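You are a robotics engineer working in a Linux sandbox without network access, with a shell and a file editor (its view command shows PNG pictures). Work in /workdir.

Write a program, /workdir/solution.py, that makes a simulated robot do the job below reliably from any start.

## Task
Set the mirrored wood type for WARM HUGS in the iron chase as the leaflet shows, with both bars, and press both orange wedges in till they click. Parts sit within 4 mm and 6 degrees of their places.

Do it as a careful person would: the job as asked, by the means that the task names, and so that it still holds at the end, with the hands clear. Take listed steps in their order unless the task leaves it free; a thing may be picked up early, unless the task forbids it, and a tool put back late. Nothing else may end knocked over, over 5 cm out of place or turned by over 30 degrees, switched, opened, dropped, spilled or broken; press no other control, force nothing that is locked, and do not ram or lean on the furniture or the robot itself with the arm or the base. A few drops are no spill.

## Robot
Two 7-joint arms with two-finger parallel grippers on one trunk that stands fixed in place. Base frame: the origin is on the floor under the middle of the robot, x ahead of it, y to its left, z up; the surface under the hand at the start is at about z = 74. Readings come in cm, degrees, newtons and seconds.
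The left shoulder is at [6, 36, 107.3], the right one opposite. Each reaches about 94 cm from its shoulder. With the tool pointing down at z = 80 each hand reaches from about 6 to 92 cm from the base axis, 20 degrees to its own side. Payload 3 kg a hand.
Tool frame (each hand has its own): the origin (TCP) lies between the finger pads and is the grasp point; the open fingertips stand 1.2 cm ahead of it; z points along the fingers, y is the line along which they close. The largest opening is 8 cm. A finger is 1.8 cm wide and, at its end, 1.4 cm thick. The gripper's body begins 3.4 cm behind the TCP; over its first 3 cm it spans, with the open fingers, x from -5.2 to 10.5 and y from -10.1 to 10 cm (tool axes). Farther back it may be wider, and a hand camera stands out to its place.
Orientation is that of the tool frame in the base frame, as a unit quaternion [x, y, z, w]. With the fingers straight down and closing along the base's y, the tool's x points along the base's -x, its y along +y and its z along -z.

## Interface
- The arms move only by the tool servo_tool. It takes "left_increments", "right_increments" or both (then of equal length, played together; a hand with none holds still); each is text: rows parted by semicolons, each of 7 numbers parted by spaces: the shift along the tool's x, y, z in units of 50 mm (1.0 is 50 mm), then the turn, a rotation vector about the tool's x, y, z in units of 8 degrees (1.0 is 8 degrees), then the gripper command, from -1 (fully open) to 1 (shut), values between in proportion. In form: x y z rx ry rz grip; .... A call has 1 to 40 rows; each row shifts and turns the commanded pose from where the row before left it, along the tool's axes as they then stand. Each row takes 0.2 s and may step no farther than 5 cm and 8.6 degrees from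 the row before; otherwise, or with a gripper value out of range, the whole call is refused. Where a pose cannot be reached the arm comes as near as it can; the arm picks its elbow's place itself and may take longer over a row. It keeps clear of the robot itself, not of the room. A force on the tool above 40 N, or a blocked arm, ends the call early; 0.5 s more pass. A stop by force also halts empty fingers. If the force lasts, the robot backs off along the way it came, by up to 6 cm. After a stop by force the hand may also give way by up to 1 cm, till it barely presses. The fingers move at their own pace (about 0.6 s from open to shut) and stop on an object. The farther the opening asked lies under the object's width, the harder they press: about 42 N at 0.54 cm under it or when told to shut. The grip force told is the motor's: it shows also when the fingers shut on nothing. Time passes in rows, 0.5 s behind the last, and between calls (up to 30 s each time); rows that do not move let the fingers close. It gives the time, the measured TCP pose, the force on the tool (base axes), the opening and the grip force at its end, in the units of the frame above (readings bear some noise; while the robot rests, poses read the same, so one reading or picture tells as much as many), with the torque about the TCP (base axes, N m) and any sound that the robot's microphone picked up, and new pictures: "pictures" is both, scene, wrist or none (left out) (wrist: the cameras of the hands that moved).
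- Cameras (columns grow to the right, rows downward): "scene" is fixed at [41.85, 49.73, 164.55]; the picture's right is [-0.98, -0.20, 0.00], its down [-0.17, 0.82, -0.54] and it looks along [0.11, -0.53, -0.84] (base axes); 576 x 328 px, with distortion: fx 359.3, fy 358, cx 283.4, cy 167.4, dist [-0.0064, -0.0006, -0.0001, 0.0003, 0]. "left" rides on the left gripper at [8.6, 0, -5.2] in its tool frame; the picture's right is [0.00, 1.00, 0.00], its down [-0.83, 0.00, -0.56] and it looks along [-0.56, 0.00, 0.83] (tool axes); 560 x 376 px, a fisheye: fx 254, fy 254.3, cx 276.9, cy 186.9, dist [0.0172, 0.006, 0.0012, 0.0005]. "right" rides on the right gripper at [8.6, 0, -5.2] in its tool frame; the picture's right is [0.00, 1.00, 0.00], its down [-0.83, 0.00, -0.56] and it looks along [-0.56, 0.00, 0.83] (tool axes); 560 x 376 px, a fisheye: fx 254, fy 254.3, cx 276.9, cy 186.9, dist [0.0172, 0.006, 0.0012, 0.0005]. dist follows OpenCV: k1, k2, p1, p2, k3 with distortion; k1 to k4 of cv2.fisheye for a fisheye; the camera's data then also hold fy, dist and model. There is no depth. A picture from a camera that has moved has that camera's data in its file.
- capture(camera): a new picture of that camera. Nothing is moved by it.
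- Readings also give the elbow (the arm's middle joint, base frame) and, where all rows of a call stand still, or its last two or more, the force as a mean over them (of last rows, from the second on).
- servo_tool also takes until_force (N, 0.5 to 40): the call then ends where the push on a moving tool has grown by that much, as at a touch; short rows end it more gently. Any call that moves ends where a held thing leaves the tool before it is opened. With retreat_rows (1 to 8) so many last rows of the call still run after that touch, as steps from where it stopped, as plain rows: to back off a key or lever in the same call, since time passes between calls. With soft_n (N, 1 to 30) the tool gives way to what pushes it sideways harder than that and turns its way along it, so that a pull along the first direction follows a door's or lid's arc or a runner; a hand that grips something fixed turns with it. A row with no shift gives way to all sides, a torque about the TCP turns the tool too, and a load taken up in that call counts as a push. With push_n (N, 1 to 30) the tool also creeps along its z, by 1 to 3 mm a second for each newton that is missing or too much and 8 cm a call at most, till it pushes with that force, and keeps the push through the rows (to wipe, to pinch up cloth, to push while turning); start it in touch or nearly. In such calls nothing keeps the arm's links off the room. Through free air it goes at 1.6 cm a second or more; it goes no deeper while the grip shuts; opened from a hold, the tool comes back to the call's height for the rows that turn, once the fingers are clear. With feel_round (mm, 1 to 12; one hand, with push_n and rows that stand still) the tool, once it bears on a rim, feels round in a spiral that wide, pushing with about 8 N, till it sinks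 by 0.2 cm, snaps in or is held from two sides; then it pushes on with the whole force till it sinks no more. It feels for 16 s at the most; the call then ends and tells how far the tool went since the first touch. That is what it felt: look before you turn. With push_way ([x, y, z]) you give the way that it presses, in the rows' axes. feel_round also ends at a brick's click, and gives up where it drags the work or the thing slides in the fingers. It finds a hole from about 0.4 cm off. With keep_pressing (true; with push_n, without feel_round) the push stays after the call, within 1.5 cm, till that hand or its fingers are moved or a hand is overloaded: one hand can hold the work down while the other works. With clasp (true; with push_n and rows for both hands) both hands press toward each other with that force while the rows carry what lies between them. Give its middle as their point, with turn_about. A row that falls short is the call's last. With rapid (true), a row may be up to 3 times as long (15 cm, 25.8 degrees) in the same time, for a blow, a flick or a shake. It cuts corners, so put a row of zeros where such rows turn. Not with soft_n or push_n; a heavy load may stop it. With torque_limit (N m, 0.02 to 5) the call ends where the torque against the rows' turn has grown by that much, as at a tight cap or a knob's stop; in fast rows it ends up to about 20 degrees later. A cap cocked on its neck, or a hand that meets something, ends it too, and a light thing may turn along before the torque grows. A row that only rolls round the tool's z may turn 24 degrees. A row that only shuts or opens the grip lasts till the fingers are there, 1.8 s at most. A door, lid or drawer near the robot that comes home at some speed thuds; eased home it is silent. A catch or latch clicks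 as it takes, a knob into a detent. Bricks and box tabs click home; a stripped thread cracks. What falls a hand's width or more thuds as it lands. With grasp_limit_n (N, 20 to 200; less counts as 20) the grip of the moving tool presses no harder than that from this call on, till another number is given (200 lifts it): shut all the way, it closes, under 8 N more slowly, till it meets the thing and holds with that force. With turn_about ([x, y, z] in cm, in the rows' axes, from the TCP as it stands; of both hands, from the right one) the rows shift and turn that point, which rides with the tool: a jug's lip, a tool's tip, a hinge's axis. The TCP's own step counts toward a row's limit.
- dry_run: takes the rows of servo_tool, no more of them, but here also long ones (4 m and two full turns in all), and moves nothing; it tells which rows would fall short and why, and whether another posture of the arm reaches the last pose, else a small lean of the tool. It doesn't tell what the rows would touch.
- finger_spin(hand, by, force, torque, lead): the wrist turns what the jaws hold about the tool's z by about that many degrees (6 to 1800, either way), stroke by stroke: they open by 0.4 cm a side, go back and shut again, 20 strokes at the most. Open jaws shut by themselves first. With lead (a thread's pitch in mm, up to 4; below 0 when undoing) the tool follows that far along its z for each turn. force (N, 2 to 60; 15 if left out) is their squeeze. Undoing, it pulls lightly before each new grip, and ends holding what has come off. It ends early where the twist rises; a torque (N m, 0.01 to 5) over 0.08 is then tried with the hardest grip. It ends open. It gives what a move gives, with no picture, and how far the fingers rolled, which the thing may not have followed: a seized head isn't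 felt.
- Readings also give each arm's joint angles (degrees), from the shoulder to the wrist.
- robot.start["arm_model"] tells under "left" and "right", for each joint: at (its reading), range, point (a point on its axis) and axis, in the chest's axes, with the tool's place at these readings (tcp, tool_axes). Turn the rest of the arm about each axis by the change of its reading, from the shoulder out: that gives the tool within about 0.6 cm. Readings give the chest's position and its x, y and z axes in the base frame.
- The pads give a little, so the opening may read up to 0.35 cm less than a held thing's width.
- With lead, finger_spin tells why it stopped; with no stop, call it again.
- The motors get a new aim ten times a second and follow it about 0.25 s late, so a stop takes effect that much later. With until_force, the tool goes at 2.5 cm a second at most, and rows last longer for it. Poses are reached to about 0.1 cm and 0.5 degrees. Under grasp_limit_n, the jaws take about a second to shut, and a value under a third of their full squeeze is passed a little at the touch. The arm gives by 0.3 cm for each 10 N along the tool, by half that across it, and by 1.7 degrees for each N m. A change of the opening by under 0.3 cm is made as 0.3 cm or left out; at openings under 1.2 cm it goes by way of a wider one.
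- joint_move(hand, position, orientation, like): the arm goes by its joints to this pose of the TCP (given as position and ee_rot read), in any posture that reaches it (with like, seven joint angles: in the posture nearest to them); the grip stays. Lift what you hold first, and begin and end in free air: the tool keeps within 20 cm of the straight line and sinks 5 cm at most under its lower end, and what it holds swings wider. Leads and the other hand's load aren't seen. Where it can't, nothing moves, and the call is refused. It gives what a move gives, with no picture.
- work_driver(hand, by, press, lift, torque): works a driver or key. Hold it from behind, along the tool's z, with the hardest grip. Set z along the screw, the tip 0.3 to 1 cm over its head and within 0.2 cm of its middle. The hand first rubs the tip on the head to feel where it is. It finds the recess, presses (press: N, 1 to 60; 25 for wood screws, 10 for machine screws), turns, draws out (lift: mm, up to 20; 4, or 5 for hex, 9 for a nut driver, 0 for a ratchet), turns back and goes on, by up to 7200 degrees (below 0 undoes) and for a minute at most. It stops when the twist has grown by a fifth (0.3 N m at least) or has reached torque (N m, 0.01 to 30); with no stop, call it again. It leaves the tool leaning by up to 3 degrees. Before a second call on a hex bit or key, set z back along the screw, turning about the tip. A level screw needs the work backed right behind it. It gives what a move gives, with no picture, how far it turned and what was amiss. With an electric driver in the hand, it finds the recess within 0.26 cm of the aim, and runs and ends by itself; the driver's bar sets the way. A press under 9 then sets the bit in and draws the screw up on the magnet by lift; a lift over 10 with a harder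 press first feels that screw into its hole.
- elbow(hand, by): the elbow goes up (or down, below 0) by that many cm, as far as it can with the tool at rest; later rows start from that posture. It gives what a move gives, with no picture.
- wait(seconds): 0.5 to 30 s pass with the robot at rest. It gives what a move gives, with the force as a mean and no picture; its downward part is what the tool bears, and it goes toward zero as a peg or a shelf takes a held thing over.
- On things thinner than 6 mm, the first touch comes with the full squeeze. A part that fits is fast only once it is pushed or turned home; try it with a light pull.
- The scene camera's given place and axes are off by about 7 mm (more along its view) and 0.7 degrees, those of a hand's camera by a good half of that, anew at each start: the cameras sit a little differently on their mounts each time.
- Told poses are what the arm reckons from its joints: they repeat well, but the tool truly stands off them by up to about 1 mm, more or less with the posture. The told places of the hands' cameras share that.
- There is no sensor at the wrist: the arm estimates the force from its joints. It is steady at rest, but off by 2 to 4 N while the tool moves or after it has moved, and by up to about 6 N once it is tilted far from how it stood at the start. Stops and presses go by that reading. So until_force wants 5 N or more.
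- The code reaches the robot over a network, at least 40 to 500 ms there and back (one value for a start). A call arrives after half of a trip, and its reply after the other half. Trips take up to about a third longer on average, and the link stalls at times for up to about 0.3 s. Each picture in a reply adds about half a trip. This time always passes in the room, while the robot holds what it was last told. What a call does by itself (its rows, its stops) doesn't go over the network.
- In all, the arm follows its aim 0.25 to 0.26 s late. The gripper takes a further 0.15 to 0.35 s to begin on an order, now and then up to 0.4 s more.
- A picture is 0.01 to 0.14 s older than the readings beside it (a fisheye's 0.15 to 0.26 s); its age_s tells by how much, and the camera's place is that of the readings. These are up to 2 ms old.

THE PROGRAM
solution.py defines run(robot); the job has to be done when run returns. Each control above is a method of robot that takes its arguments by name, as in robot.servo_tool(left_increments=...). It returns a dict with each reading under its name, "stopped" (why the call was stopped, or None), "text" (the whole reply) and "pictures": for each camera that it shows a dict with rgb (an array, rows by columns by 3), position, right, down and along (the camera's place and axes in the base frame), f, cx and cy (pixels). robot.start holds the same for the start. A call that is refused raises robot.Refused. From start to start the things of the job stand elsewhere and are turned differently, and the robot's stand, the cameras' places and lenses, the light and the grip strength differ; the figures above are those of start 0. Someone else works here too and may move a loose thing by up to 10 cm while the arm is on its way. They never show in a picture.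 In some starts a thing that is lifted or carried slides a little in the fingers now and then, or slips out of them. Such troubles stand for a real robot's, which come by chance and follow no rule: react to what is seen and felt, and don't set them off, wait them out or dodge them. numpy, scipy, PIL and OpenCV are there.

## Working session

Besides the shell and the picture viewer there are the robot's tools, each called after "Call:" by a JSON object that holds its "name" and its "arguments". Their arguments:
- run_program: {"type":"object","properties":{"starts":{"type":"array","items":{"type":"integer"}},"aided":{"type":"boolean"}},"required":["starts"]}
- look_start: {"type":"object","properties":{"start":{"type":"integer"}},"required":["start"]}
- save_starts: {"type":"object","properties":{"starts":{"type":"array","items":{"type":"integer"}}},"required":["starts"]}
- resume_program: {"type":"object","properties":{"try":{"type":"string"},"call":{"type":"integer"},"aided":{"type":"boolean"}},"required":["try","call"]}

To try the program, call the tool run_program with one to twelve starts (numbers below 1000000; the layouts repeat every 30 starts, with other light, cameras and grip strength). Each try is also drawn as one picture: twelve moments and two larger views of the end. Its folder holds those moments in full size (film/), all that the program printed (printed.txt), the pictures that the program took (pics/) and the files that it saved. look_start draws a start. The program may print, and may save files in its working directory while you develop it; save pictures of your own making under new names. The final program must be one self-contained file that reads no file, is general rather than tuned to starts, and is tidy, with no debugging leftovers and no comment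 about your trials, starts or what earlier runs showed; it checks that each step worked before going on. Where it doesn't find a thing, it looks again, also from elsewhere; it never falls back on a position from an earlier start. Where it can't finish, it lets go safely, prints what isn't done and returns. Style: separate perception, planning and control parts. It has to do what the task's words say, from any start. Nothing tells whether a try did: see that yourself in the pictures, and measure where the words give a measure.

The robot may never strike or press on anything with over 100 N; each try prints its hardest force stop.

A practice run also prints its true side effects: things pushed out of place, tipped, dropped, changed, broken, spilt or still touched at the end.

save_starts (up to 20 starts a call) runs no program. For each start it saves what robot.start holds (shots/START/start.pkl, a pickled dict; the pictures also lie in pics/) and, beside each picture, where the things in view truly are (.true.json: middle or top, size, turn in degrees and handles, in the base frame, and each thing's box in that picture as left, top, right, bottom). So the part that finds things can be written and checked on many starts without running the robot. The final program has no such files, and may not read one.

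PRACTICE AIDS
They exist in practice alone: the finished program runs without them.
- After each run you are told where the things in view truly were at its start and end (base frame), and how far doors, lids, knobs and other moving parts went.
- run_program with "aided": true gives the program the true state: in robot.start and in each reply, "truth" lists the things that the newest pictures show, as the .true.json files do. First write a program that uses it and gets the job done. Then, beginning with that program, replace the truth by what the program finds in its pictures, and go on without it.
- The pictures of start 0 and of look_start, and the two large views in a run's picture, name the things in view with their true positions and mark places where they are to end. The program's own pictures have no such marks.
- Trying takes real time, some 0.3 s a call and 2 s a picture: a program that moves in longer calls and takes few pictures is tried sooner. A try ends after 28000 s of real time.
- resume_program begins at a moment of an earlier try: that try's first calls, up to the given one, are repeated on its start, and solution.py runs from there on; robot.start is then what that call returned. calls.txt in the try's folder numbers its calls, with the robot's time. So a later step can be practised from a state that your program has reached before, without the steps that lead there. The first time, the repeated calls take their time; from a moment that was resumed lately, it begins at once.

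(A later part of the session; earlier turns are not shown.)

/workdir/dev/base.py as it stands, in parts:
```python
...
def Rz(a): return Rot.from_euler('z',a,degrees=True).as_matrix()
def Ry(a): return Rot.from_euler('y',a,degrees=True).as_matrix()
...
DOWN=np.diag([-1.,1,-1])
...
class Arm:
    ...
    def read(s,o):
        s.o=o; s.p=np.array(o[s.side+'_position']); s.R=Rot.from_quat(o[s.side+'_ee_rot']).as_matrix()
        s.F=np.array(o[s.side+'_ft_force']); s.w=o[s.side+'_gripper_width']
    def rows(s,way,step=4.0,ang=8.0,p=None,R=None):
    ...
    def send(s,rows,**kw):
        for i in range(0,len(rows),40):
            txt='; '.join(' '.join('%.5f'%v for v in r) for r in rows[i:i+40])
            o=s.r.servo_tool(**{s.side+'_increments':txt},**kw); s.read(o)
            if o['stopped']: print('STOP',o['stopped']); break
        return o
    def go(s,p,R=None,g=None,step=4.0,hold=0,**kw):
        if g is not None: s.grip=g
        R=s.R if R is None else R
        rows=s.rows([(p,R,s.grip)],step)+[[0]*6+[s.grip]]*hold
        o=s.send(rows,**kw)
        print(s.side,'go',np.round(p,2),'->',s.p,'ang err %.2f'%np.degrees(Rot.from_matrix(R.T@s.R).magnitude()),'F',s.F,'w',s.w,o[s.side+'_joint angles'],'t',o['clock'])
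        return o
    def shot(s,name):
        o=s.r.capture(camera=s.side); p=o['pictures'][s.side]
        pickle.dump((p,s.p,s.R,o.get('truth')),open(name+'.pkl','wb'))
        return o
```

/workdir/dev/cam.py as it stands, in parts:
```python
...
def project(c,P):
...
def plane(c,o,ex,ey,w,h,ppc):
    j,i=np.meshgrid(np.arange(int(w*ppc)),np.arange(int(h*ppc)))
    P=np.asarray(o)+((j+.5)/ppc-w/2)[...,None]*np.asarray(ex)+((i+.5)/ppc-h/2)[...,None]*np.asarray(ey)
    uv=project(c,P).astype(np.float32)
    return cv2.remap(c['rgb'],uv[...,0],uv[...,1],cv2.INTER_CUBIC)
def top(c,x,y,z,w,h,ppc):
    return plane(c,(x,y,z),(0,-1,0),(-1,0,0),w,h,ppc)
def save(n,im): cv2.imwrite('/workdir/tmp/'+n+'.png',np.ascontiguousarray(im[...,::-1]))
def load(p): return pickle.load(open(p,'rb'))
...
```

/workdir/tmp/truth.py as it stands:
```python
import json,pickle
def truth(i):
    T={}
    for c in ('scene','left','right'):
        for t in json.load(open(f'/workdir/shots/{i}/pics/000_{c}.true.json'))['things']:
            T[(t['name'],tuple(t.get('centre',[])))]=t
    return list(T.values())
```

View /workdir/tmp/a.png

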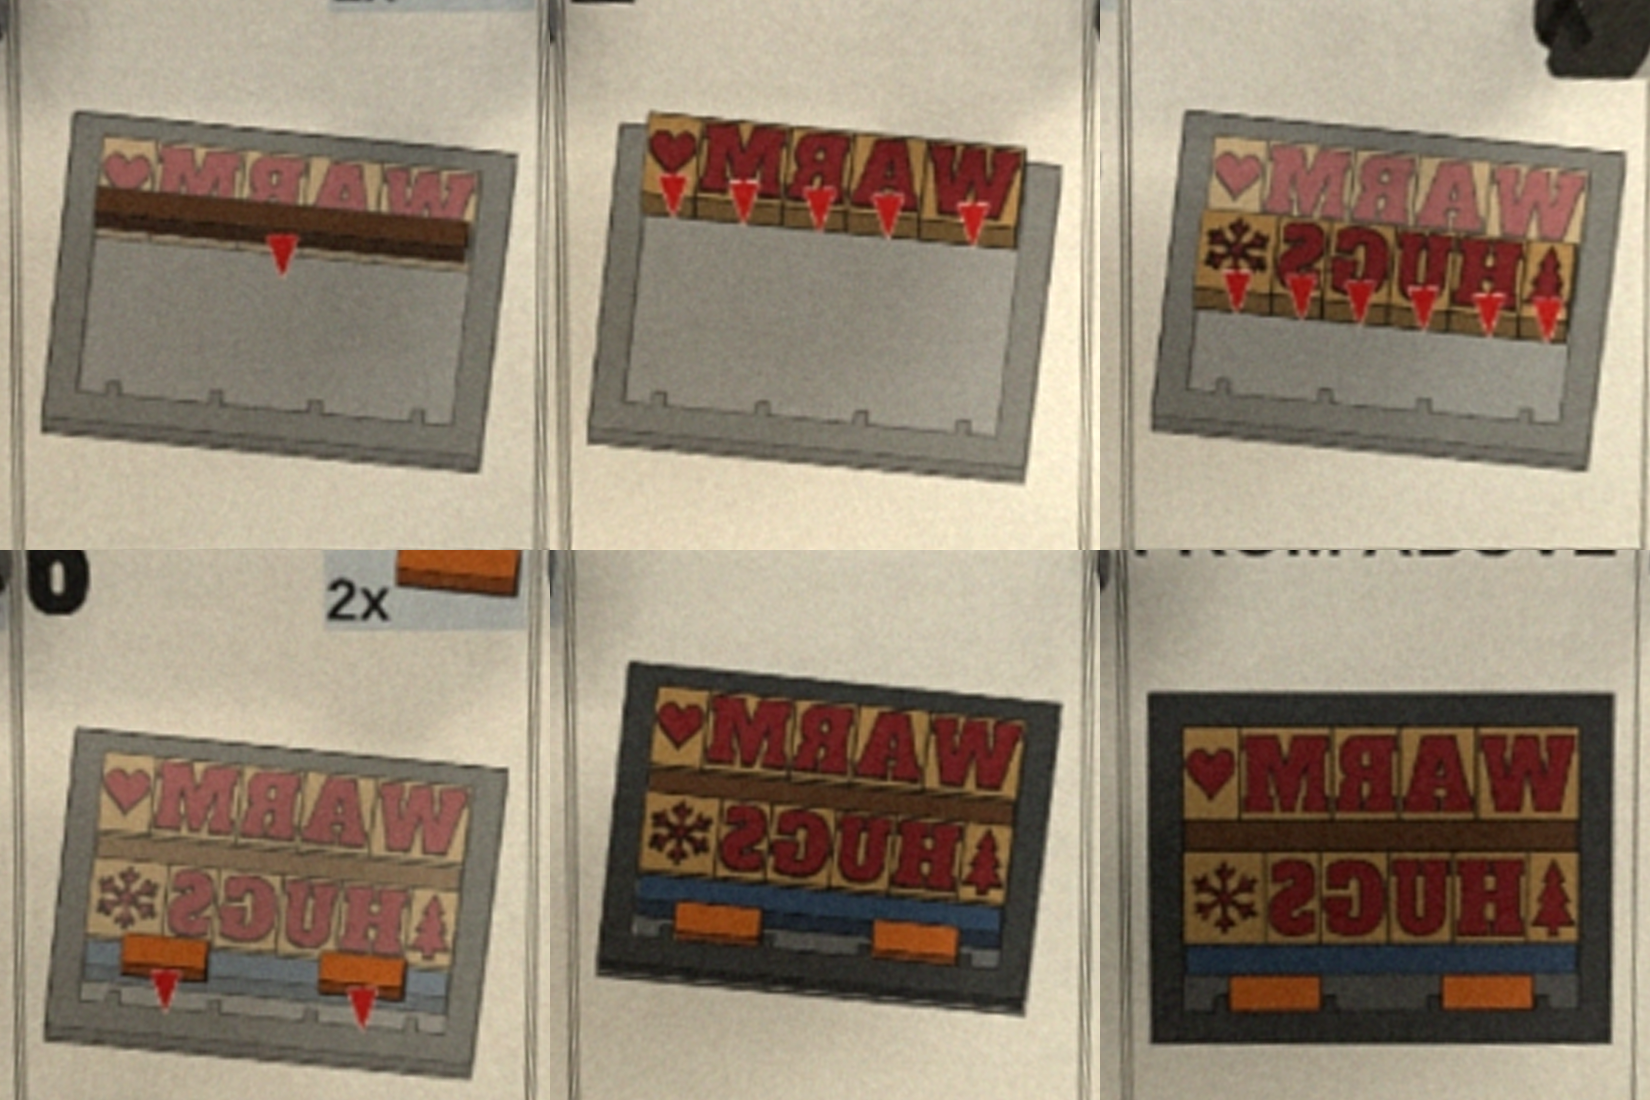

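View /workdir/tmp/b.png

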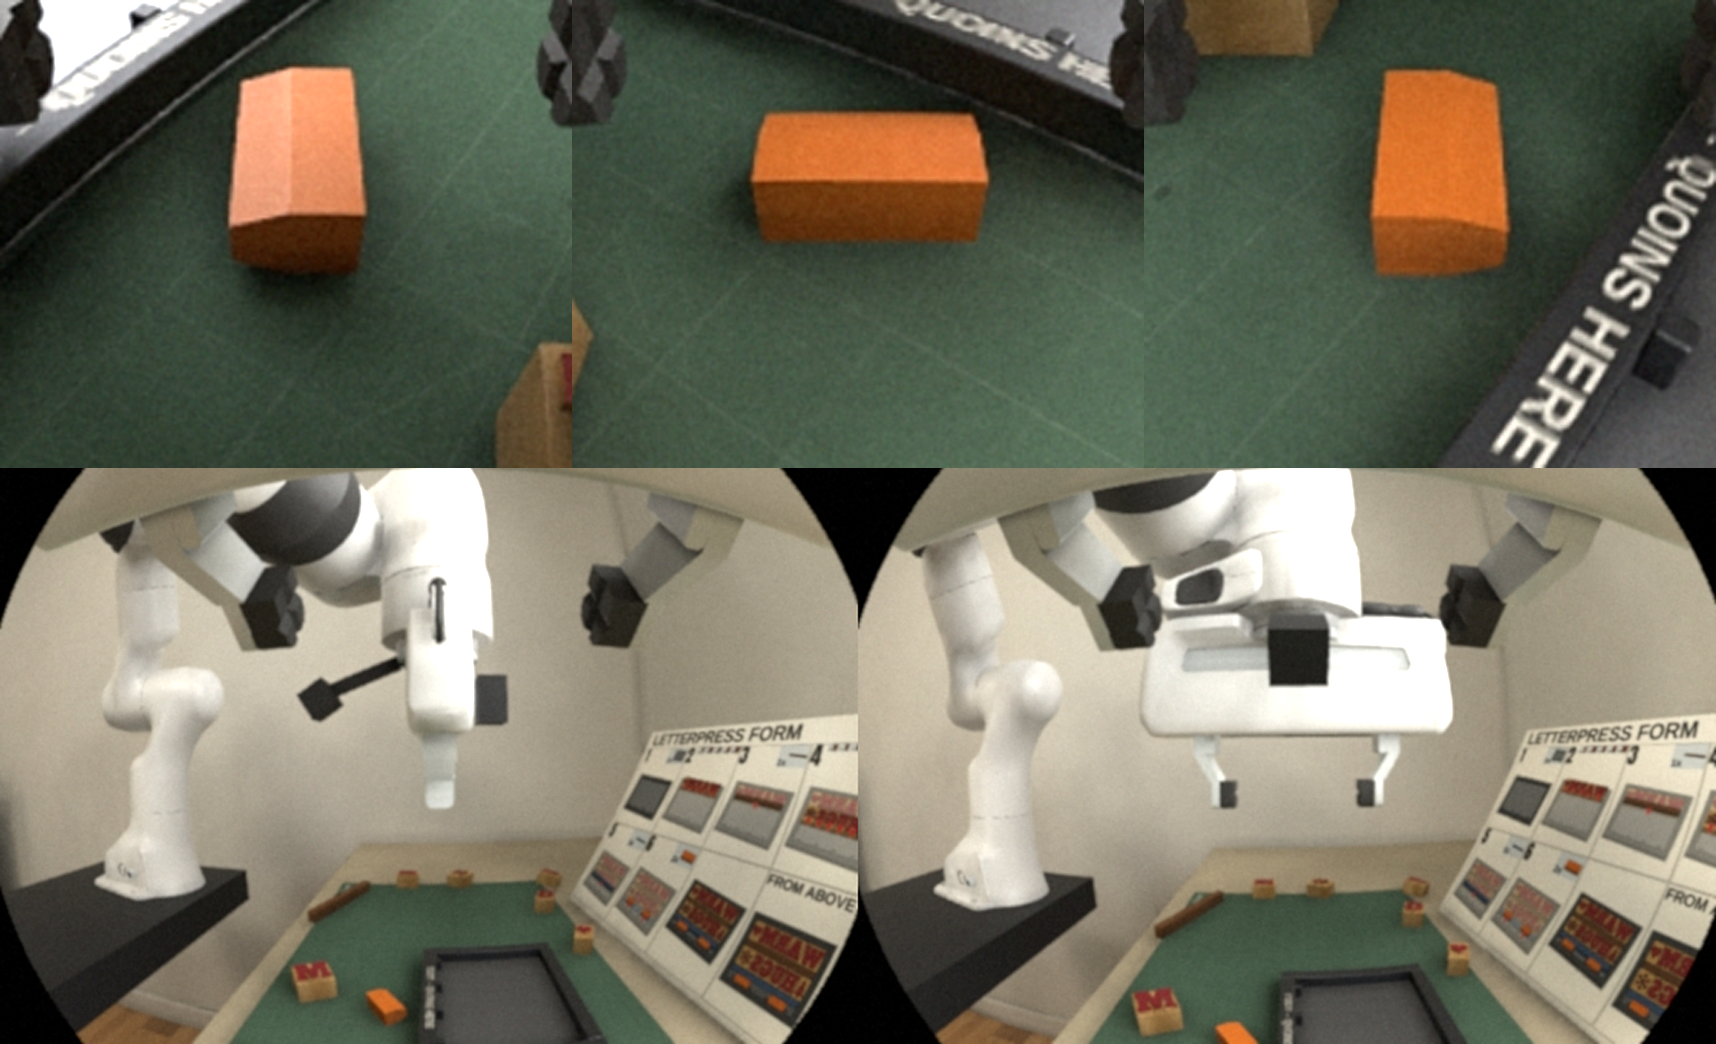

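```bash
cd /workdir && python3 - <<'E'
import sys; sys.path.insert(0,'dev')
from cam import *
from base import *
def grid(im,ppc,step=1):
    im=np.clip(im*1.3,0,255).astype(np.uint8); h,w=im.shape[:2]; o=im.copy()
    for k in range(-30,31,step):
        x=int(round(w/2+k*ppc)); y=int(round(h/2+k*ppc))
        col=(255,0,0) if k%5==0 else (0,200,255)
        cv2.line(o,(x,0),(x,h),col,1); cv2.line(o,(0,y),(w,y),col,1)
    return cv2.addWeighted(im,.7,o,.3,0)
c=load('runs/005_start1/hand0.pkl')[0]; _,p,R,_=load('runs/005_start1/handL0.pkl')
a=grid(plane(c,p-5*R[:,2],R[:,0],R[:,2],24,16,36),36)
c=load('runs/005_start1/hand1.pkl')[0]; _,p,R,_=load('runs/005_start1/handL1.pkl')
b=grid(plane(c,p-5*R[:,2],R[:,1],R[:,2],24,16,36),36)
c=load('runs/004_start1/top0.pkl')[0]
d=grid(top(c,60.3,8,76.2,24,16,36)*2.,36)
c=load('runs/005_start1/wedge0.pkl')[0]['rgb'][::-1,::-1]
e=np.hstack([cv2.resize(np.clip(x*2.5,0,255).astype(np.uint8),(432,576),interpolation=cv2.INTER_CUBIC) for x in (c[48:128,135:195],c[48:128,372:432])])
save('a',np.vstack([np.hstack([a,b]),np.hstack([d,e])]))
E
```

```text
(no output)
```

View /workdir/tmp/a.png

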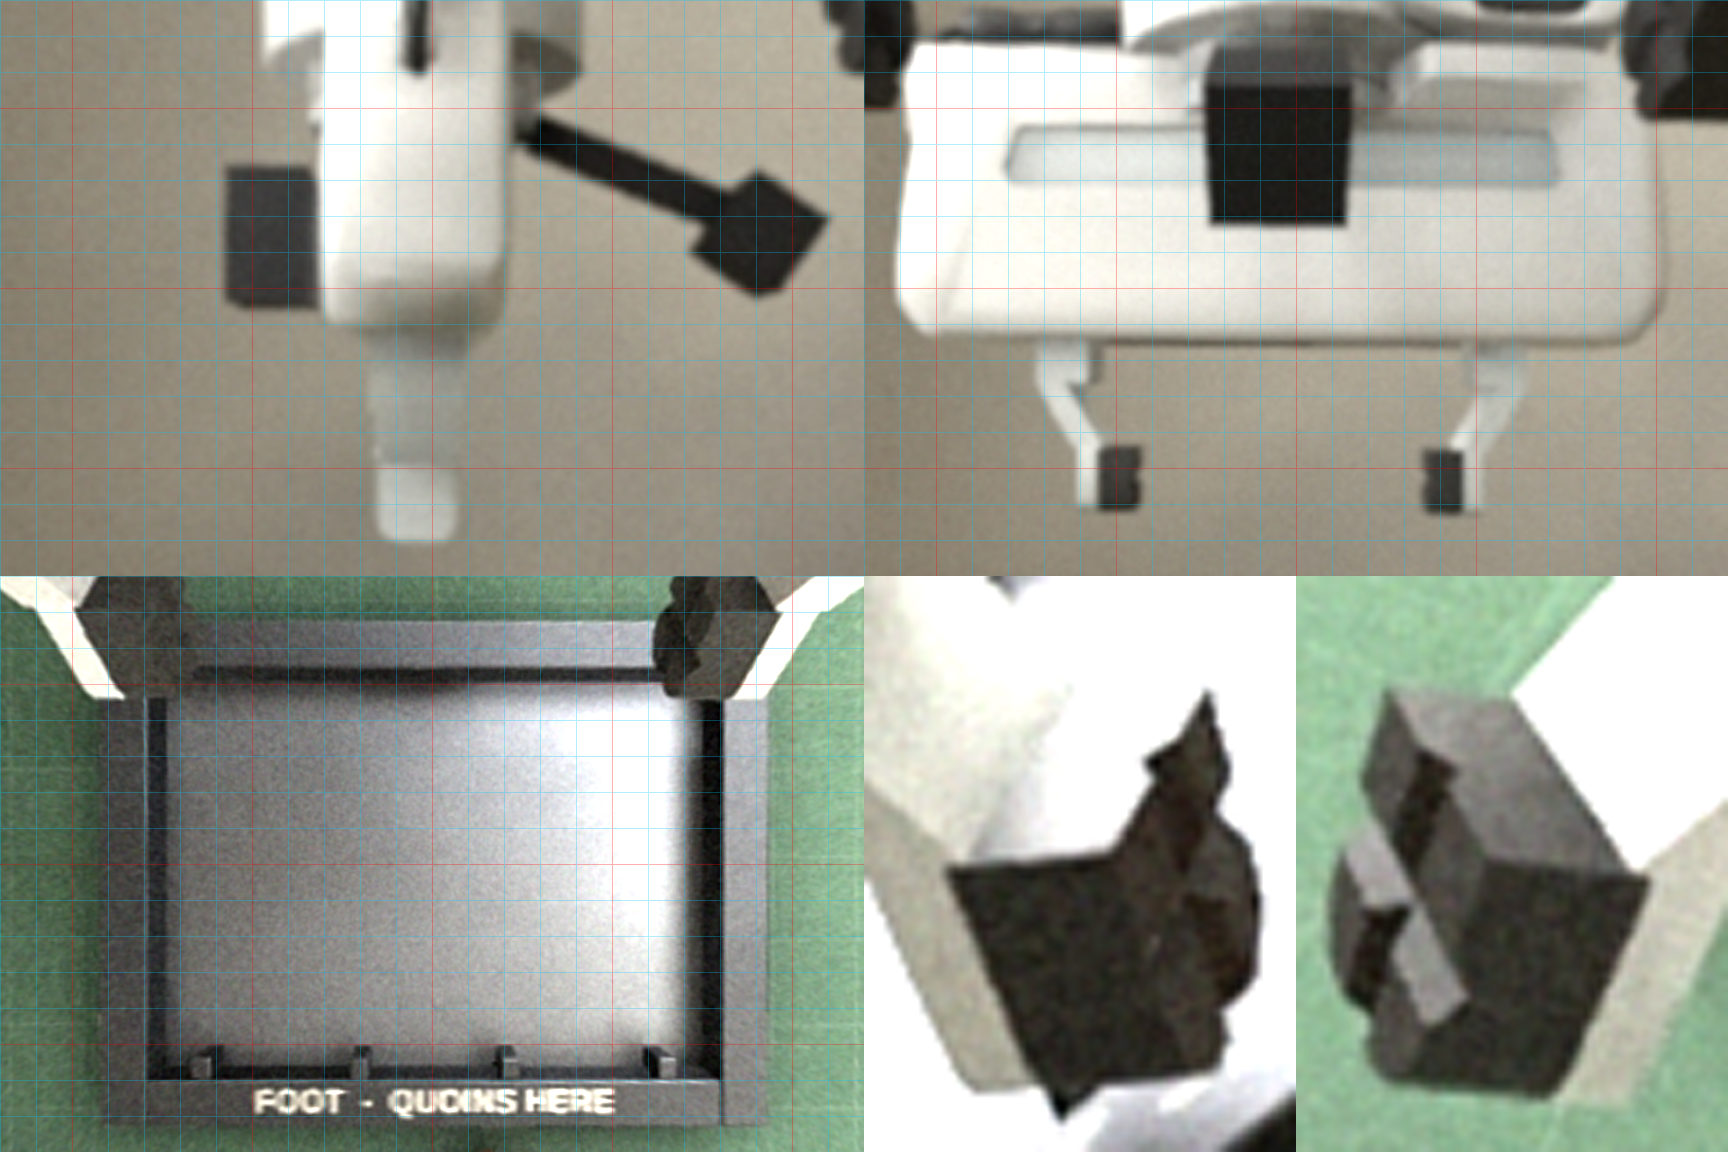

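```bash
cd /workdir && cat dev/base.py > solution.py && cat >> solution.py <<'E'
def run(robot):
    L=Arm(robot,'left'); Rr=Arm(robot,'right')
    T={t['name']:t for t in robot.start['truth']}
    Rr.go([45,-40,105],DOWN)
    ch=np.array([65.3,3,76.2])
    L.go(ch+[0,0,8],DOWN)
    def raw(rows,**kw):
        o=L.send(rows,**kw); print('  raw',rows[0],len(rows),'->',L.p,np.round(Rot.from_matrix(DOWN.T@L.R).as_rotvec(degrees=True),2),L.F,L.w,o['clock']); return o
    for i in range(4): raw([[0]*6+[-1]])
    for i in range(6): raw([[0.01,0,0,0,0,0,-1]])
    for i in range(6): raw([[0,0.01,0,0,0,0,-1]])
    for i in range(4): raw([[0,0,0.01,0,0,0,-1]])
    for i in range(4): raw([[0,0,0,0,0,0.03,-1]])
    raw([[0]*6+[-1]]*10)
    o=robot.wait(seconds=2); L.read(o); print(L.p)
    for i in range(4): L.go(ch+[0,0,6],DOWN)
    for g in (-.5,0,.1,.15,.5,.7,.75,1): raw([[0]*6+[g]])
    L.grip=1
    for name,q in (('bed',[0,0]),('board',[-12,0]),('rail',[0,8.6])):
        L.go(ch+[q[0],q[1],3],DOWN)
        o=L.go(ch+[q[0],q[1],-1.0],DOWN,step=0.15,until_force=5)
        print(name,o['text'][:200] if name=='bed' else '')
        o=robot.wait(seconds=.5); L.read(o); print(L.p,L.F)
        L.go(ch+[q[0],q[1],3],DOWN)
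    L.grip=-1
    k=0
    for yaw in (0,-60,-120,-180,-90,60):
        for h in (4,10):
            R=Rz(yaw)@DOWN
            L.go(ch+[0,0,h],R,hold=2); L.shot('cal%d'%k); k+=1
    for dx,dy,tl in ((-8,0,20),(0,10,20),(0,-10,20),(-3,0,34),(-6,0,-15)):
        L.go(ch+[dx,dy,8],Ry(tl)@DOWN,hold=2); L.shot('cal%d'%k); k+=1
    for n,t in T.items():
        if 'block' in n and t['centre'][1]>0:
            c=np.array(t['centre'])
            L.go(L.p*[1,1,0]+[0,0,88]); L.go(c+[0,0,10],Ry(10)@DOWN)
            L.go(c+[0,0,5]+[2,0,0],Ry(10)@DOWN,hold=2); L.shot('a_'+n.replace(' ','_'))
            L.go(c+[0,0,4],Rz(-40)@DOWN,hold=2); L.shot('b_'+n.replace(' ','_'))
    L.go(L.p*[1,1,0]+[0,0,95]); L.go([45,40,100],DOWN)
    L=Rr; k=0
    L.go(ch+[0,0,15],DOWN)
    for yaw in (0,60,120,180,90,-60):
        for h in (4,10):
            R=Rz(yaw)@DOWN
            L.go(ch+[0,0,h],R,hold=2); L.shot('calR%d'%k); k+=1
    for dx,dy,tl in ((-8,0,20),(0,10,20),(0,-10,20),(-3,0,34),(-6,0,-15)):
        L.go(ch+[dx,dy,8],Ry(tl)@DOWN,hold=2); L.shot('calR%d'%k); k+=1
    for n,t in T.items():
        if 'block' in n and t['centre'][1]<0:
            c=np.array(t['centre'])
            L.go(L.p*[1,1,0]+[0,0,88]); L.go(c+[0,0,10],Ry(10)@DOWN)
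            L.go(c+[0,0,5]+[2,0,0],Ry(10)@DOWN,hold=2); L.shot('a_'+n.replace(' ','_'))
            L.go(c+[0,0,4],Rz(40)@DOWN,hold=2); L.shot('b_'+n.replace(' ','_'))
    L.go(L.p*[1,1,0]+[0,0,95])
E
```

```text
(no output)
```

Call:
{"name": "run_program", "arguments": {"starts": [3], "aided": true}}

```text
start 3: the program ran to its end; ended at 223 s after 190 calls; force stops 0; side effects: none; picture: runs/006_start3/film.png
truly, at the start (base frame, cm): letter w block middle [72.5, -15.6, 75.8], turned 43.0 degrees; letter a block middle [82.0, 32.8, 75.2], turned 140.0 degrees; letter r block middle [47.8, -22.3, 75.8], turned 110.0 degrees; letter m block middle [54.6, 37.8, 75.8], turned 73.0 degrees; heart block middle [68.3, 36.6, 75.8], turned -71.0 degrees; brown reglet bar middle [50.5, 25.9, 75.4], turned -131.0 degrees; fir block middle [64.9, -31.7, 75.8], turned -175.0 degrees; letter h block middle [78.2, 38.6, 75.8], turned 103.0 degrees; letter u block middle [76.7, 15.7, 75.8], turned -91.0 degrees; letter g block middle [71.5, 20.3, 75.8], turned 109.0 degrees; letter s block middle [76.7, -22.0, 75.8], turned 174.0 degrees; snowflake block middle [44.9, 16.0, 75.8], turned -121.0 degrees; blue foot stick middle [47.7, -6.4, 75.4], turned -107.0 degrees; orange quoin wedge middle [59.8, 37.1, 75.3], turned -131.0 degrees; orange quoin wedge middle [64.9, -23.7, 75.3], turned -124.0 degrees; iron chase middle [65.3, 3.0, 75.4], turned -90.0 degrees
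truly, at the end (base frame, cm): letter w block middle [72.5, -15.6, 75.8], turned 43.0 degrees; letter a block middle [82.0, 32.8, 75.2], turned 140.0 degrees; letter r block middle [47.8, -22.3, 75.8], turned 110.0 degrees; letter m block middle [54.6, 37.8, 75.8], turned 73.0 degrees; heart block middle [68.3, 36.6, 75.8], turned -71.0 degrees; brown reglet bar middle [50.5, 25.9, 75.4], turned -131.0 degrees; fir block middle [64.9, -31.7, 75.8], turned -175.0 degrees; letter h block middle [78.2, 38.6, 75.8], turned 103.0 degrees; letter u block middle [76.7, 15.7, 75.8], turned -91.0 degrees; letter g block middle [71.5, 20.3, 75.8], turned 109.0 degrees; letter s block middle [76.7, -22.0, 75.8], turned 174.0 degrees; snowflake block middle [44.9, 16.0, 75.8], turned -121.0 degrees; blue foot stick middle [47.7, -6.4, 75.4], turned -107.0 degrees; orange quoin wedge middle [59.8, 37.1, 75.3], turned -131.0 degrees; orange quoin wedge middle [64.9, -23.7, 75.3], turned -124.0 degrees; letterpress leaflet middle [91.9, 5.4, 87.3], turned -88.0 degrees
, 25.2, 53.4] t 194.8
right go [59.3  3.  88. ] -> [59.3   3.   87.85] ang err 0.13 F [-0.1 -1.  -1.6] w 7.99 [37.3, 29.2, -0.5, 111.2, -18.3, 28.9, 51.9] t 195.7
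right go [ 72.5 -15.6  85.8] -> [ 72.36 -15.63  85.96] ang err 0.12 F [-1.  -0.2 -0.2] w 7.99 [12.0, 45.5, 5.8, 80.6, -1.3, 63.6, 17.1] t 197.4
right go [ 74.5 -15.6  80.8] -> [ 74.55 -15.64  80.71] ang err 0.29 F [-0.8 -0.1 -0.2] w 7.99 [12.3, 54.7, 5.2, 72.2, -1.8, 62.7, 16.7] t 198.8
right go [ 72.5 -15.6  79.8] -> [ 72.53 -15.58  79.88] ang err 0.36 F [-0.3 -0.1  0.4] w 7.99 [6.6, 47.6, 12.3, 89.9, -12.9, 44.3, -15.6] t 201.1
right go [ 72.53 -15.58  88.  ] -> [ 72.46 -15.61  87.96] ang err 0.26 F [ 0.1 -1.9 -2.1] w 7.99 [5.6, 39.2, 13.8, 91.5, -11.1, 50.9, -16.6] t 202.3
right go [ 47.8 -22.3  85.8] -> [ 47.78 -22.26  85.79] ang err 0.44 F [-0.4 -0.8 -1.1] w 7.99 [5.6, 8.8, 11.6, 142.6, 2.0, 38.0, 15.8] t 204.3
right go [ 49.8 -22.3  80.8] -> [ 49.8  -22.31  80.75] ang err 0.47 F [-0.6 -0.8 -0.3] w 7.99 [6.1, 19.0, 10.0, 137.8, -0.9, 33.5, 16.7] t 205.7
right go [ 47.8 -22.3  79.8] -> [ 47.82 -22.28  79.85] ang err 0.27 F [-0.1 -0.3 -1.4] w 7.99 [2.4, 17.0, 13.1, 147.5, -13.3, 16.2, -12.4] t 207.9
right go [ 47.82 -22.28  88.  ] -> [ 47.8  -22.23  88.  ] ang err 0.00 F [-0.4  0.6 -1.2] w 7.99 [-1.5, 2.6, 19.5, 149.0, -1.5, 28.4, -20.9] t 209.2
right go [ 64.9 -31.7  85.8] -> [ 64.94 -31.73  85.85] ang err 0.19 F [ 0.   0.8 -1. ] w 7.99 [-3.1, 29.0, 7.5, 109.6, -3.8, 51.7, 6.6] t 210.9
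right go [ 66.9 -31.7  80.8] -> [ 66.9  -31.65  80.73] ang err 0.44 F [-0.2 -0.5  0.8] w 7.99 [-2.5, 37.1, 6.9, 104.8, -4.6, 48.0, 6.7] t 212.4
right go [ 64.9 -31.7  79.8] -> [ 64.91 -31.73  79.86] ang err 0.12 F [-0.6 -0.7 -0.9] w 7.99 [-9.4, 33.2, 13.0, 117.2, -13.9, 31.1, -26.5] t 214.6
right go [ 64.91 -31.73  88.  ] -> [ 64.83 -31.73  87.92] ang err 0.11 F [ 0.5 -0.6 -0.5] w 7.99 [-11.5, 23.3, 15.9, 118.5, -9.8, 39.5, -29.2] t 215.9
right go [ 76.7 -22.   85.8] -> [ 76.75 -22.    85.81] ang err 0.36 F [-1.2 -1.4 -0.5] w 7.99 [5.2, 51.9, 8.5, 69.5, -5.5, 69.0, 13.5] t 217.6
right go [ 78.7 -22.   80.8] -> [ 78.72 -22.01  80.82] ang err 0.27 F [-0.8  0.3 -1.1] w 7.99 [5.7, 61.7, 8.1, 59.3, -5.5, 69.4, 12.4] t 219.0
right go [ 76.7 -22.   79.8] -> [ 76.63 -21.97  79.79] ang err 0.21 F [ 1.3 -1.1 -0.8] w 7.99 [-0.7, 52.0, 15.1, 82.4, -16.3, 47.7, -20.2] t 221.3
right go [ 76.63 -21.97  95.  ] -> [ 76.61 -22.    95.01] ang err 0.00 F [ 0.1 -0.9 -0.6] w 7.99 [-2.2, 38.6, 17.7, 82.0, -12.6, 61.3, -22.2] t 222.7
```

```bash
cd /workdir; head -64 runs/006_start3/printed.txt | cut -c1-170
```

```text
right go [ 45 -40 105] -> [ 44.98 -40.08 104.96] ang err 0.16 F [-0.1 -0.1 -2. ] w 7.99 [0.9, -26.2, -6.7, 148.5, -3.3, 57.6, -3.3] t 2.0
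left go [65.3  3.  84.2] -> [65.34  3.   84.18] ang err 0.16 F [-2.1 -1.4  0.9] w 7.99 [22.6, 39.6, 7.4, 96.2, -6.7, 44.9, 33.0] t 4.1
  raw [0, 0, 0, 0, 0, 0, -1] 1 -> [65.29  3.01 84.19] [0. 0. 0.] [-1.3 -1.   0.8] 7.99 4.9
  raw [0, 0, 0, 0, 0, 0, -1] 1 -> [65.3   3.01 84.18] [0. 0. 0.] [-1.2 -1.   0.8] 7.99 5.7
  raw [0, 0, 0, 0, 0, 0, -1] 1 -> [65.29  3.01 84.18] [0. 0. 0.] [-1.3 -1.   0.8] 7.99 6.4
  raw [0, 0, 0, 0, 0, 0, -1] 1 -> [65.29  3.01 84.18] [0. 0. 0.] [-1.3 -1.   0.8] 7.99 7.2
  raw [0.01, 0, 0, 0, 0, 0, -1] 1 -> [65.3   3.01 84.18] [0. 0. 0.] [-1.3 -1.   0.7] 7.99 8.0
  raw [0.01, 0, 0, 0, 0, 0, -1] 1 -> [65.23  3.05 84.19] [0. 0. 0.] [-1.3 -1.7  0.3] 7.99 8.7
  raw [0.01, 0, 0, 0, 0, 0, -1] 1 -> [65.17  2.95 84.2 ] [0. 0. 0.] [-0.7 -1.   0.4] 7.99 9.5
  raw [0.01, 0, 0, 0, 0, 0, -1] 1 -> [65.13  2.99 84.2 ] [0. 0. 0.] [-0.7 -1.6  0.6] 7.99 10.3
  raw [0.01, 0, 0, 0, 0, 0, -1] 1 -> [65.12  2.99 84.17] [0. 0. 0.] [-0.9 -1.4  0.7] 7.99 11.0
  raw [0.01, 0, 0, 0, 0, 0, -1] 1 -> [65.    3.02 84.22] [0. 0. 0.] [-1.4 -0.8  2. ] 7.99 11.8
  raw [0, 0.01, 0, 0, 0, 0, -1] 1 -> [65.    3.02 84.2 ] [0. 0. 0.] [-1.4 -0.9  1.9] 7.99 12.6
  raw [0, 0.01, 0, 0, 0, 0, -1] 1 -> [65.05  3.13 84.19] [0. 0. 0.] [-1.2 -1.1  1.5] 7.99 13.3
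  raw [0, 0.01, 0, 0, 0, 0, -1] 1 -> [65.05  3.12 84.2 ] [0. 0. 0.] [-1.1 -1.1  1.5] 7.99 14.1
  raw [0, 0.01, 0, 0, 0, 0, -1] 1 -> [65.    3.25 84.22] [0. 0. 0.] [ 0.3 -0.7  1.6] 7.99 14.9
  raw [0, 0.01, 0, 0, 0, 0, -1] 1 -> [64.99  3.25 84.22] [0. 0. 0.] [ 0.3 -0.6  1.6] 7.99 15.6
  raw [0, 0.01, 0, 0, 0, 0, -1] 1 -> [64.99  3.25 84.22] [0. 0. 0.] [ 0.3 -0.6  1.6] 7.99 16.4
  raw [0, 0, 0.01, 0, 0, 0, -1] 1 -> [64.99  3.26 84.22] [0. 0. 0.] [ 0.2 -0.7  1.6] 7.99 17.2
  raw [0, 0, 0.01, 0, 0, 0, -1] 1 -> [65.02  3.36 84.1 ] [0. 0. 0.] [ 0.4 -0.7  2. ] 7.99 17.9
  raw [0, 0, 0.01, 0, 0, 0, -1] 1 -> [65.02  3.35 84.11] [0. 0. 0.] [ 0.5 -0.7  2. ] 7.99 18.7
  raw [0, 0, 0.01, 0, 0, 0, -1] 1 -> [65.03  3.33 83.99] [0. 0. 0.] [-0.2  0.5  1.3] 7.99 19.5
  raw [0, 0, 0, 0, 0, 0.03, -1] 1 -> [65.03  3.33 84.01] [0. 0. 0.] [-0.2  0.5  1.4] 7.99 20.2
  raw [0, 0, 0, 0, 0, 0.03, -1] 1 -> [65.04  3.34 84.01] [0.   0.   0.57] [-0.3  0.5  0.4] 7.99 21.0
  raw [0, 0, 0, 0, 0, 0.03, -1] 1 -> [65.03  3.33 84.01] [0.   0.   0.46] [-0.3  0.5  0.4] 7.99 21.8
  raw [0, 0, 0, 0, 0, 0.03, -1] 1 -> [65.04  3.34 84.01] [0.   0.   1.15] [ 0.2 -0.3 -0.2] 7.99 22.5
  raw [0, 0, 0, 0, 0, 0, -1] 10 -> [65.04  3.33 84.01] [0.   0.   1.15] [ 0.1 -0.3 -0.2] 7.99 25.1
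[65.04  3.33 84.01]
left go [65.3  3.  82.2] -> [65.25  2.96 82.12] ang err 0.00 F [ 0.7 -2.5  1.3] w 7.99 [22.8, 41.5, 7.1, 96.3, -6.9, 42.7, 33.3] t 28.4
left go [65.3  3.  82.2] -> [65.34  3.02 82.22] ang err 0.00 F [ 1.  -2.7  1. ] w 7.99 [22.8, 41.5, 7.1, 96.1, -6.9, 42.8, 33.1] t 29.2
left go [65.3  3.  82.2] -> [65.33  3.02 82.21] ang err 0.11 F [ 1.  -2.7  1. ] w 7.99 [22.8, 41.5, 7.1, 96.1, -6.9, 42.8, 33.1] t 29.9
left go [65.3  3.  82.2] -> [65.19  2.98 82.21] ang err 0.11 F [-0.5 -2.4  0.8] w 7.99 [22.8, 41.4, 7.1, 96.4, -6.9, 42.7, 33.3] t 30.7
  raw [0, 0, 0, 0, 0, 0, -0.5] 1 -> [65.19  2.98 82.21] [0.   0.   0.11] [-0.4 -2.4  0.8] 5.99 31.9
  raw [0, 0, 0, 0, 0, 0, 0] 1 -> [65.19  2.98 82.21] [0.   0.   0.11] [-0.5 -2.4  0.7] 4.0 33.0
  raw [0, 0, 0, 0, 0, 0, 0.1] 1 -> [65.26  2.95 82.25] [0.   0.   0.11] [-0.8 -1.6  0.5] 3.59 34.3
  raw [0, 0, 0, 0, 0, 0, 0.15] 1 -> [65.26  2.95 82.25] [0.   0.   0.11] [-0.8 -1.5  0.5] 3.29 35.6
  raw [0, 0, 0, 0, 0, 0, 0.5] 1 -> [65.26  2.95 82.25] [0.   0.   0.11] [-0.8 -1.5  0.6] 2.0 36.8
  raw [0, 0, 0, 0, 0, 0, 0.7] 1 -> [65.26  2.95 82.25] [0.   0.   0.11] [-0.9 -1.5  0.6] 1.19 37.9
  raw [0, 0, 0, 0, 0, 0, 0.75] 1 -> [65.26  2.95 82.25] [0.   0.   0.11] [-0.9 -1.5  0.5] 1.0 39.3
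  raw [0, 0, 0, 0, 0, 0, 1] 1 -> [65.26  2.95 82.25] [0.   0.   0.11] [-0.9 -1.6  0.5] 0.0 40.5
left go [65.3  3.  79.2] -> [65.26  2.98 79.29] ang err 0.16 F [-0.5 -3.   1.5] w 0.0 [23.1, 44.8, 6.7, 95.4, -7.3, 40.2, 33.4] t 41.3
STOP stopped in row 23 (left hand): the force on the tool changed by as much as was asked; the commanded pose now lies on the row's line, as far along as the tool got
left go [65.3  3.  75.2] -> [65.3   2.97 76.25] ang err 0.11 F [-0.1 -2.2  0.2] w 0.0 [23.5, 48.4, 6.2, 94.0, -7.5, 38.0, 33.5] t 46.5
bed clock: 46.5
left_position: [65.3, 2.97, 76.25]
left_ee_rot: [0.001, 1.0, 0.0, 0.0]
left_ft_force: [-0.1, -2.2, 0.2]
left_ft_torque: [0.2, -0.13, -0.02]
left_gripper_width: 0.0
left_grip_force: 24.6
le
[65.3   2.97 76.25] [-0.1 -2.2  0.3]
left go [65.3  3.  79.2] -> [65.26  3.1  79.22] ang err 0.46 F [ 2.  -1.5 -0.3] w 0.0 [23.2, 44.7, 6.5, 95.6, -7.1, 40.1, 33.7] t 48.4
left go [53.3  3.  79.2] -> [53.22  3.   79.12] ang err 0.28 F [-0.6 -2.3  0.2] w 0.0 [27.6, 31.8, 6.9, 120.6, -7.9, 27.9, 40.5] t 49.6
STOP stopped in row 25 (left hand): the force on the tool changed by as much as was asked; the commanded pose now lies on the row's line, as far along as the tool got
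left go [53.3  3.  75.2] -> [53.32  3.   75.83] ang err 0.16 F [-0.8 -2.2 -0.9] w 0.0 [28.1, 36.4, 6.1, 118.9, -8.5, 25.1, 40.7] t 55.2
board 
[53.33  3.   75.82] [-0.9 -2.3 -0.8]
left go [53.3  3.  79.2] -> [53.32  2.94 79.19] ang err 0.41 F [ 0.7  0.2 -1.1] w 0.0 [27.4, 31.8, 7.1, 120.2, -7.6, 28.6, 39.7] t 57.0
left go [65.3 11.6 79.2] -> [65.22 11.6  79.24] ang err 0.36 F [-0.8 -2.4  0.5] w 0.0 [16.6, 39.5, 5.9, 105.2, -6.1, 35.9, 26.0] t 58.4
STOP stopped in row 14 (left hand): the force on the tool changed by as much as was asked; the commanded pose now lies on the row's line, as far along as the tool got
left go [65.3 11.6 75.2] -> [65.25 11.67 77.44] ang err 0.26 F [-1.3 -1.3 -0.2] w 0.0 [17.0, 41.7, 5.5, 104.6, -6.4, 34.2, 26.3] t 61.9
rail 
[65.25 11.67 77.44] [-1.5 -1.3 -0.2]
```

```bash
cd /workdir && python3 - <<'E'
import sys,glob; sys.path.insert(0,'dev'); sys.path.insert(0,'tmp')
from cam import *
from base import *
from truth import truth
T={t['name'].replace(' ','_'):t for t in truth(3)}
ims=[];raw=[]
for f in sorted(glob.glob('runs/006_start3/a_*.pkl')):
    n=f.split('/a_')[1][:-4]; t=T[n]; c=load(f)[0]; R=Rz(t['yaw'])
    ims.append(plane(c,[*t['centre'][:2],t['foot_top_z'][1]],R[:,0],-R[:,1],5.6,5.6,50))
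    c=load(f.replace('/a_','/b_'))[0]; u=project(c,t['centre']).astype(int)
    raw.append(cv2.resize(c['rgb'][u[1]-50:u[1]+50,u[0]-50:u[0]+50][::-1,::-1],(280,280),interpolation=cv2.INTER_CUBIC))
ims.append(ims[0]*0); raw.append(ims[0]*0)
save('a',np.clip(1.4*np.vstack([np.hstack(ims[:6]),np.hstack(raw[:6]),np.hstack(ims[6:]),np.hstack(raw[6:])]),0,255).astype(np.uint8))
ims=[load(f'runs/006_start3/{k}.pkl')[0]['rgb'][::-1,::-1] for k in ('cal0','cal3','cal6','cal8','cal9','cal15','calR6','calR8','calR13')]
save('b',np.clip(1.4*np.vstack([np.hstack(ims[i:i+3]) for i in (0,3,6)]),0,255).astype(np.uint8))
E
```

```text
(no output)
```

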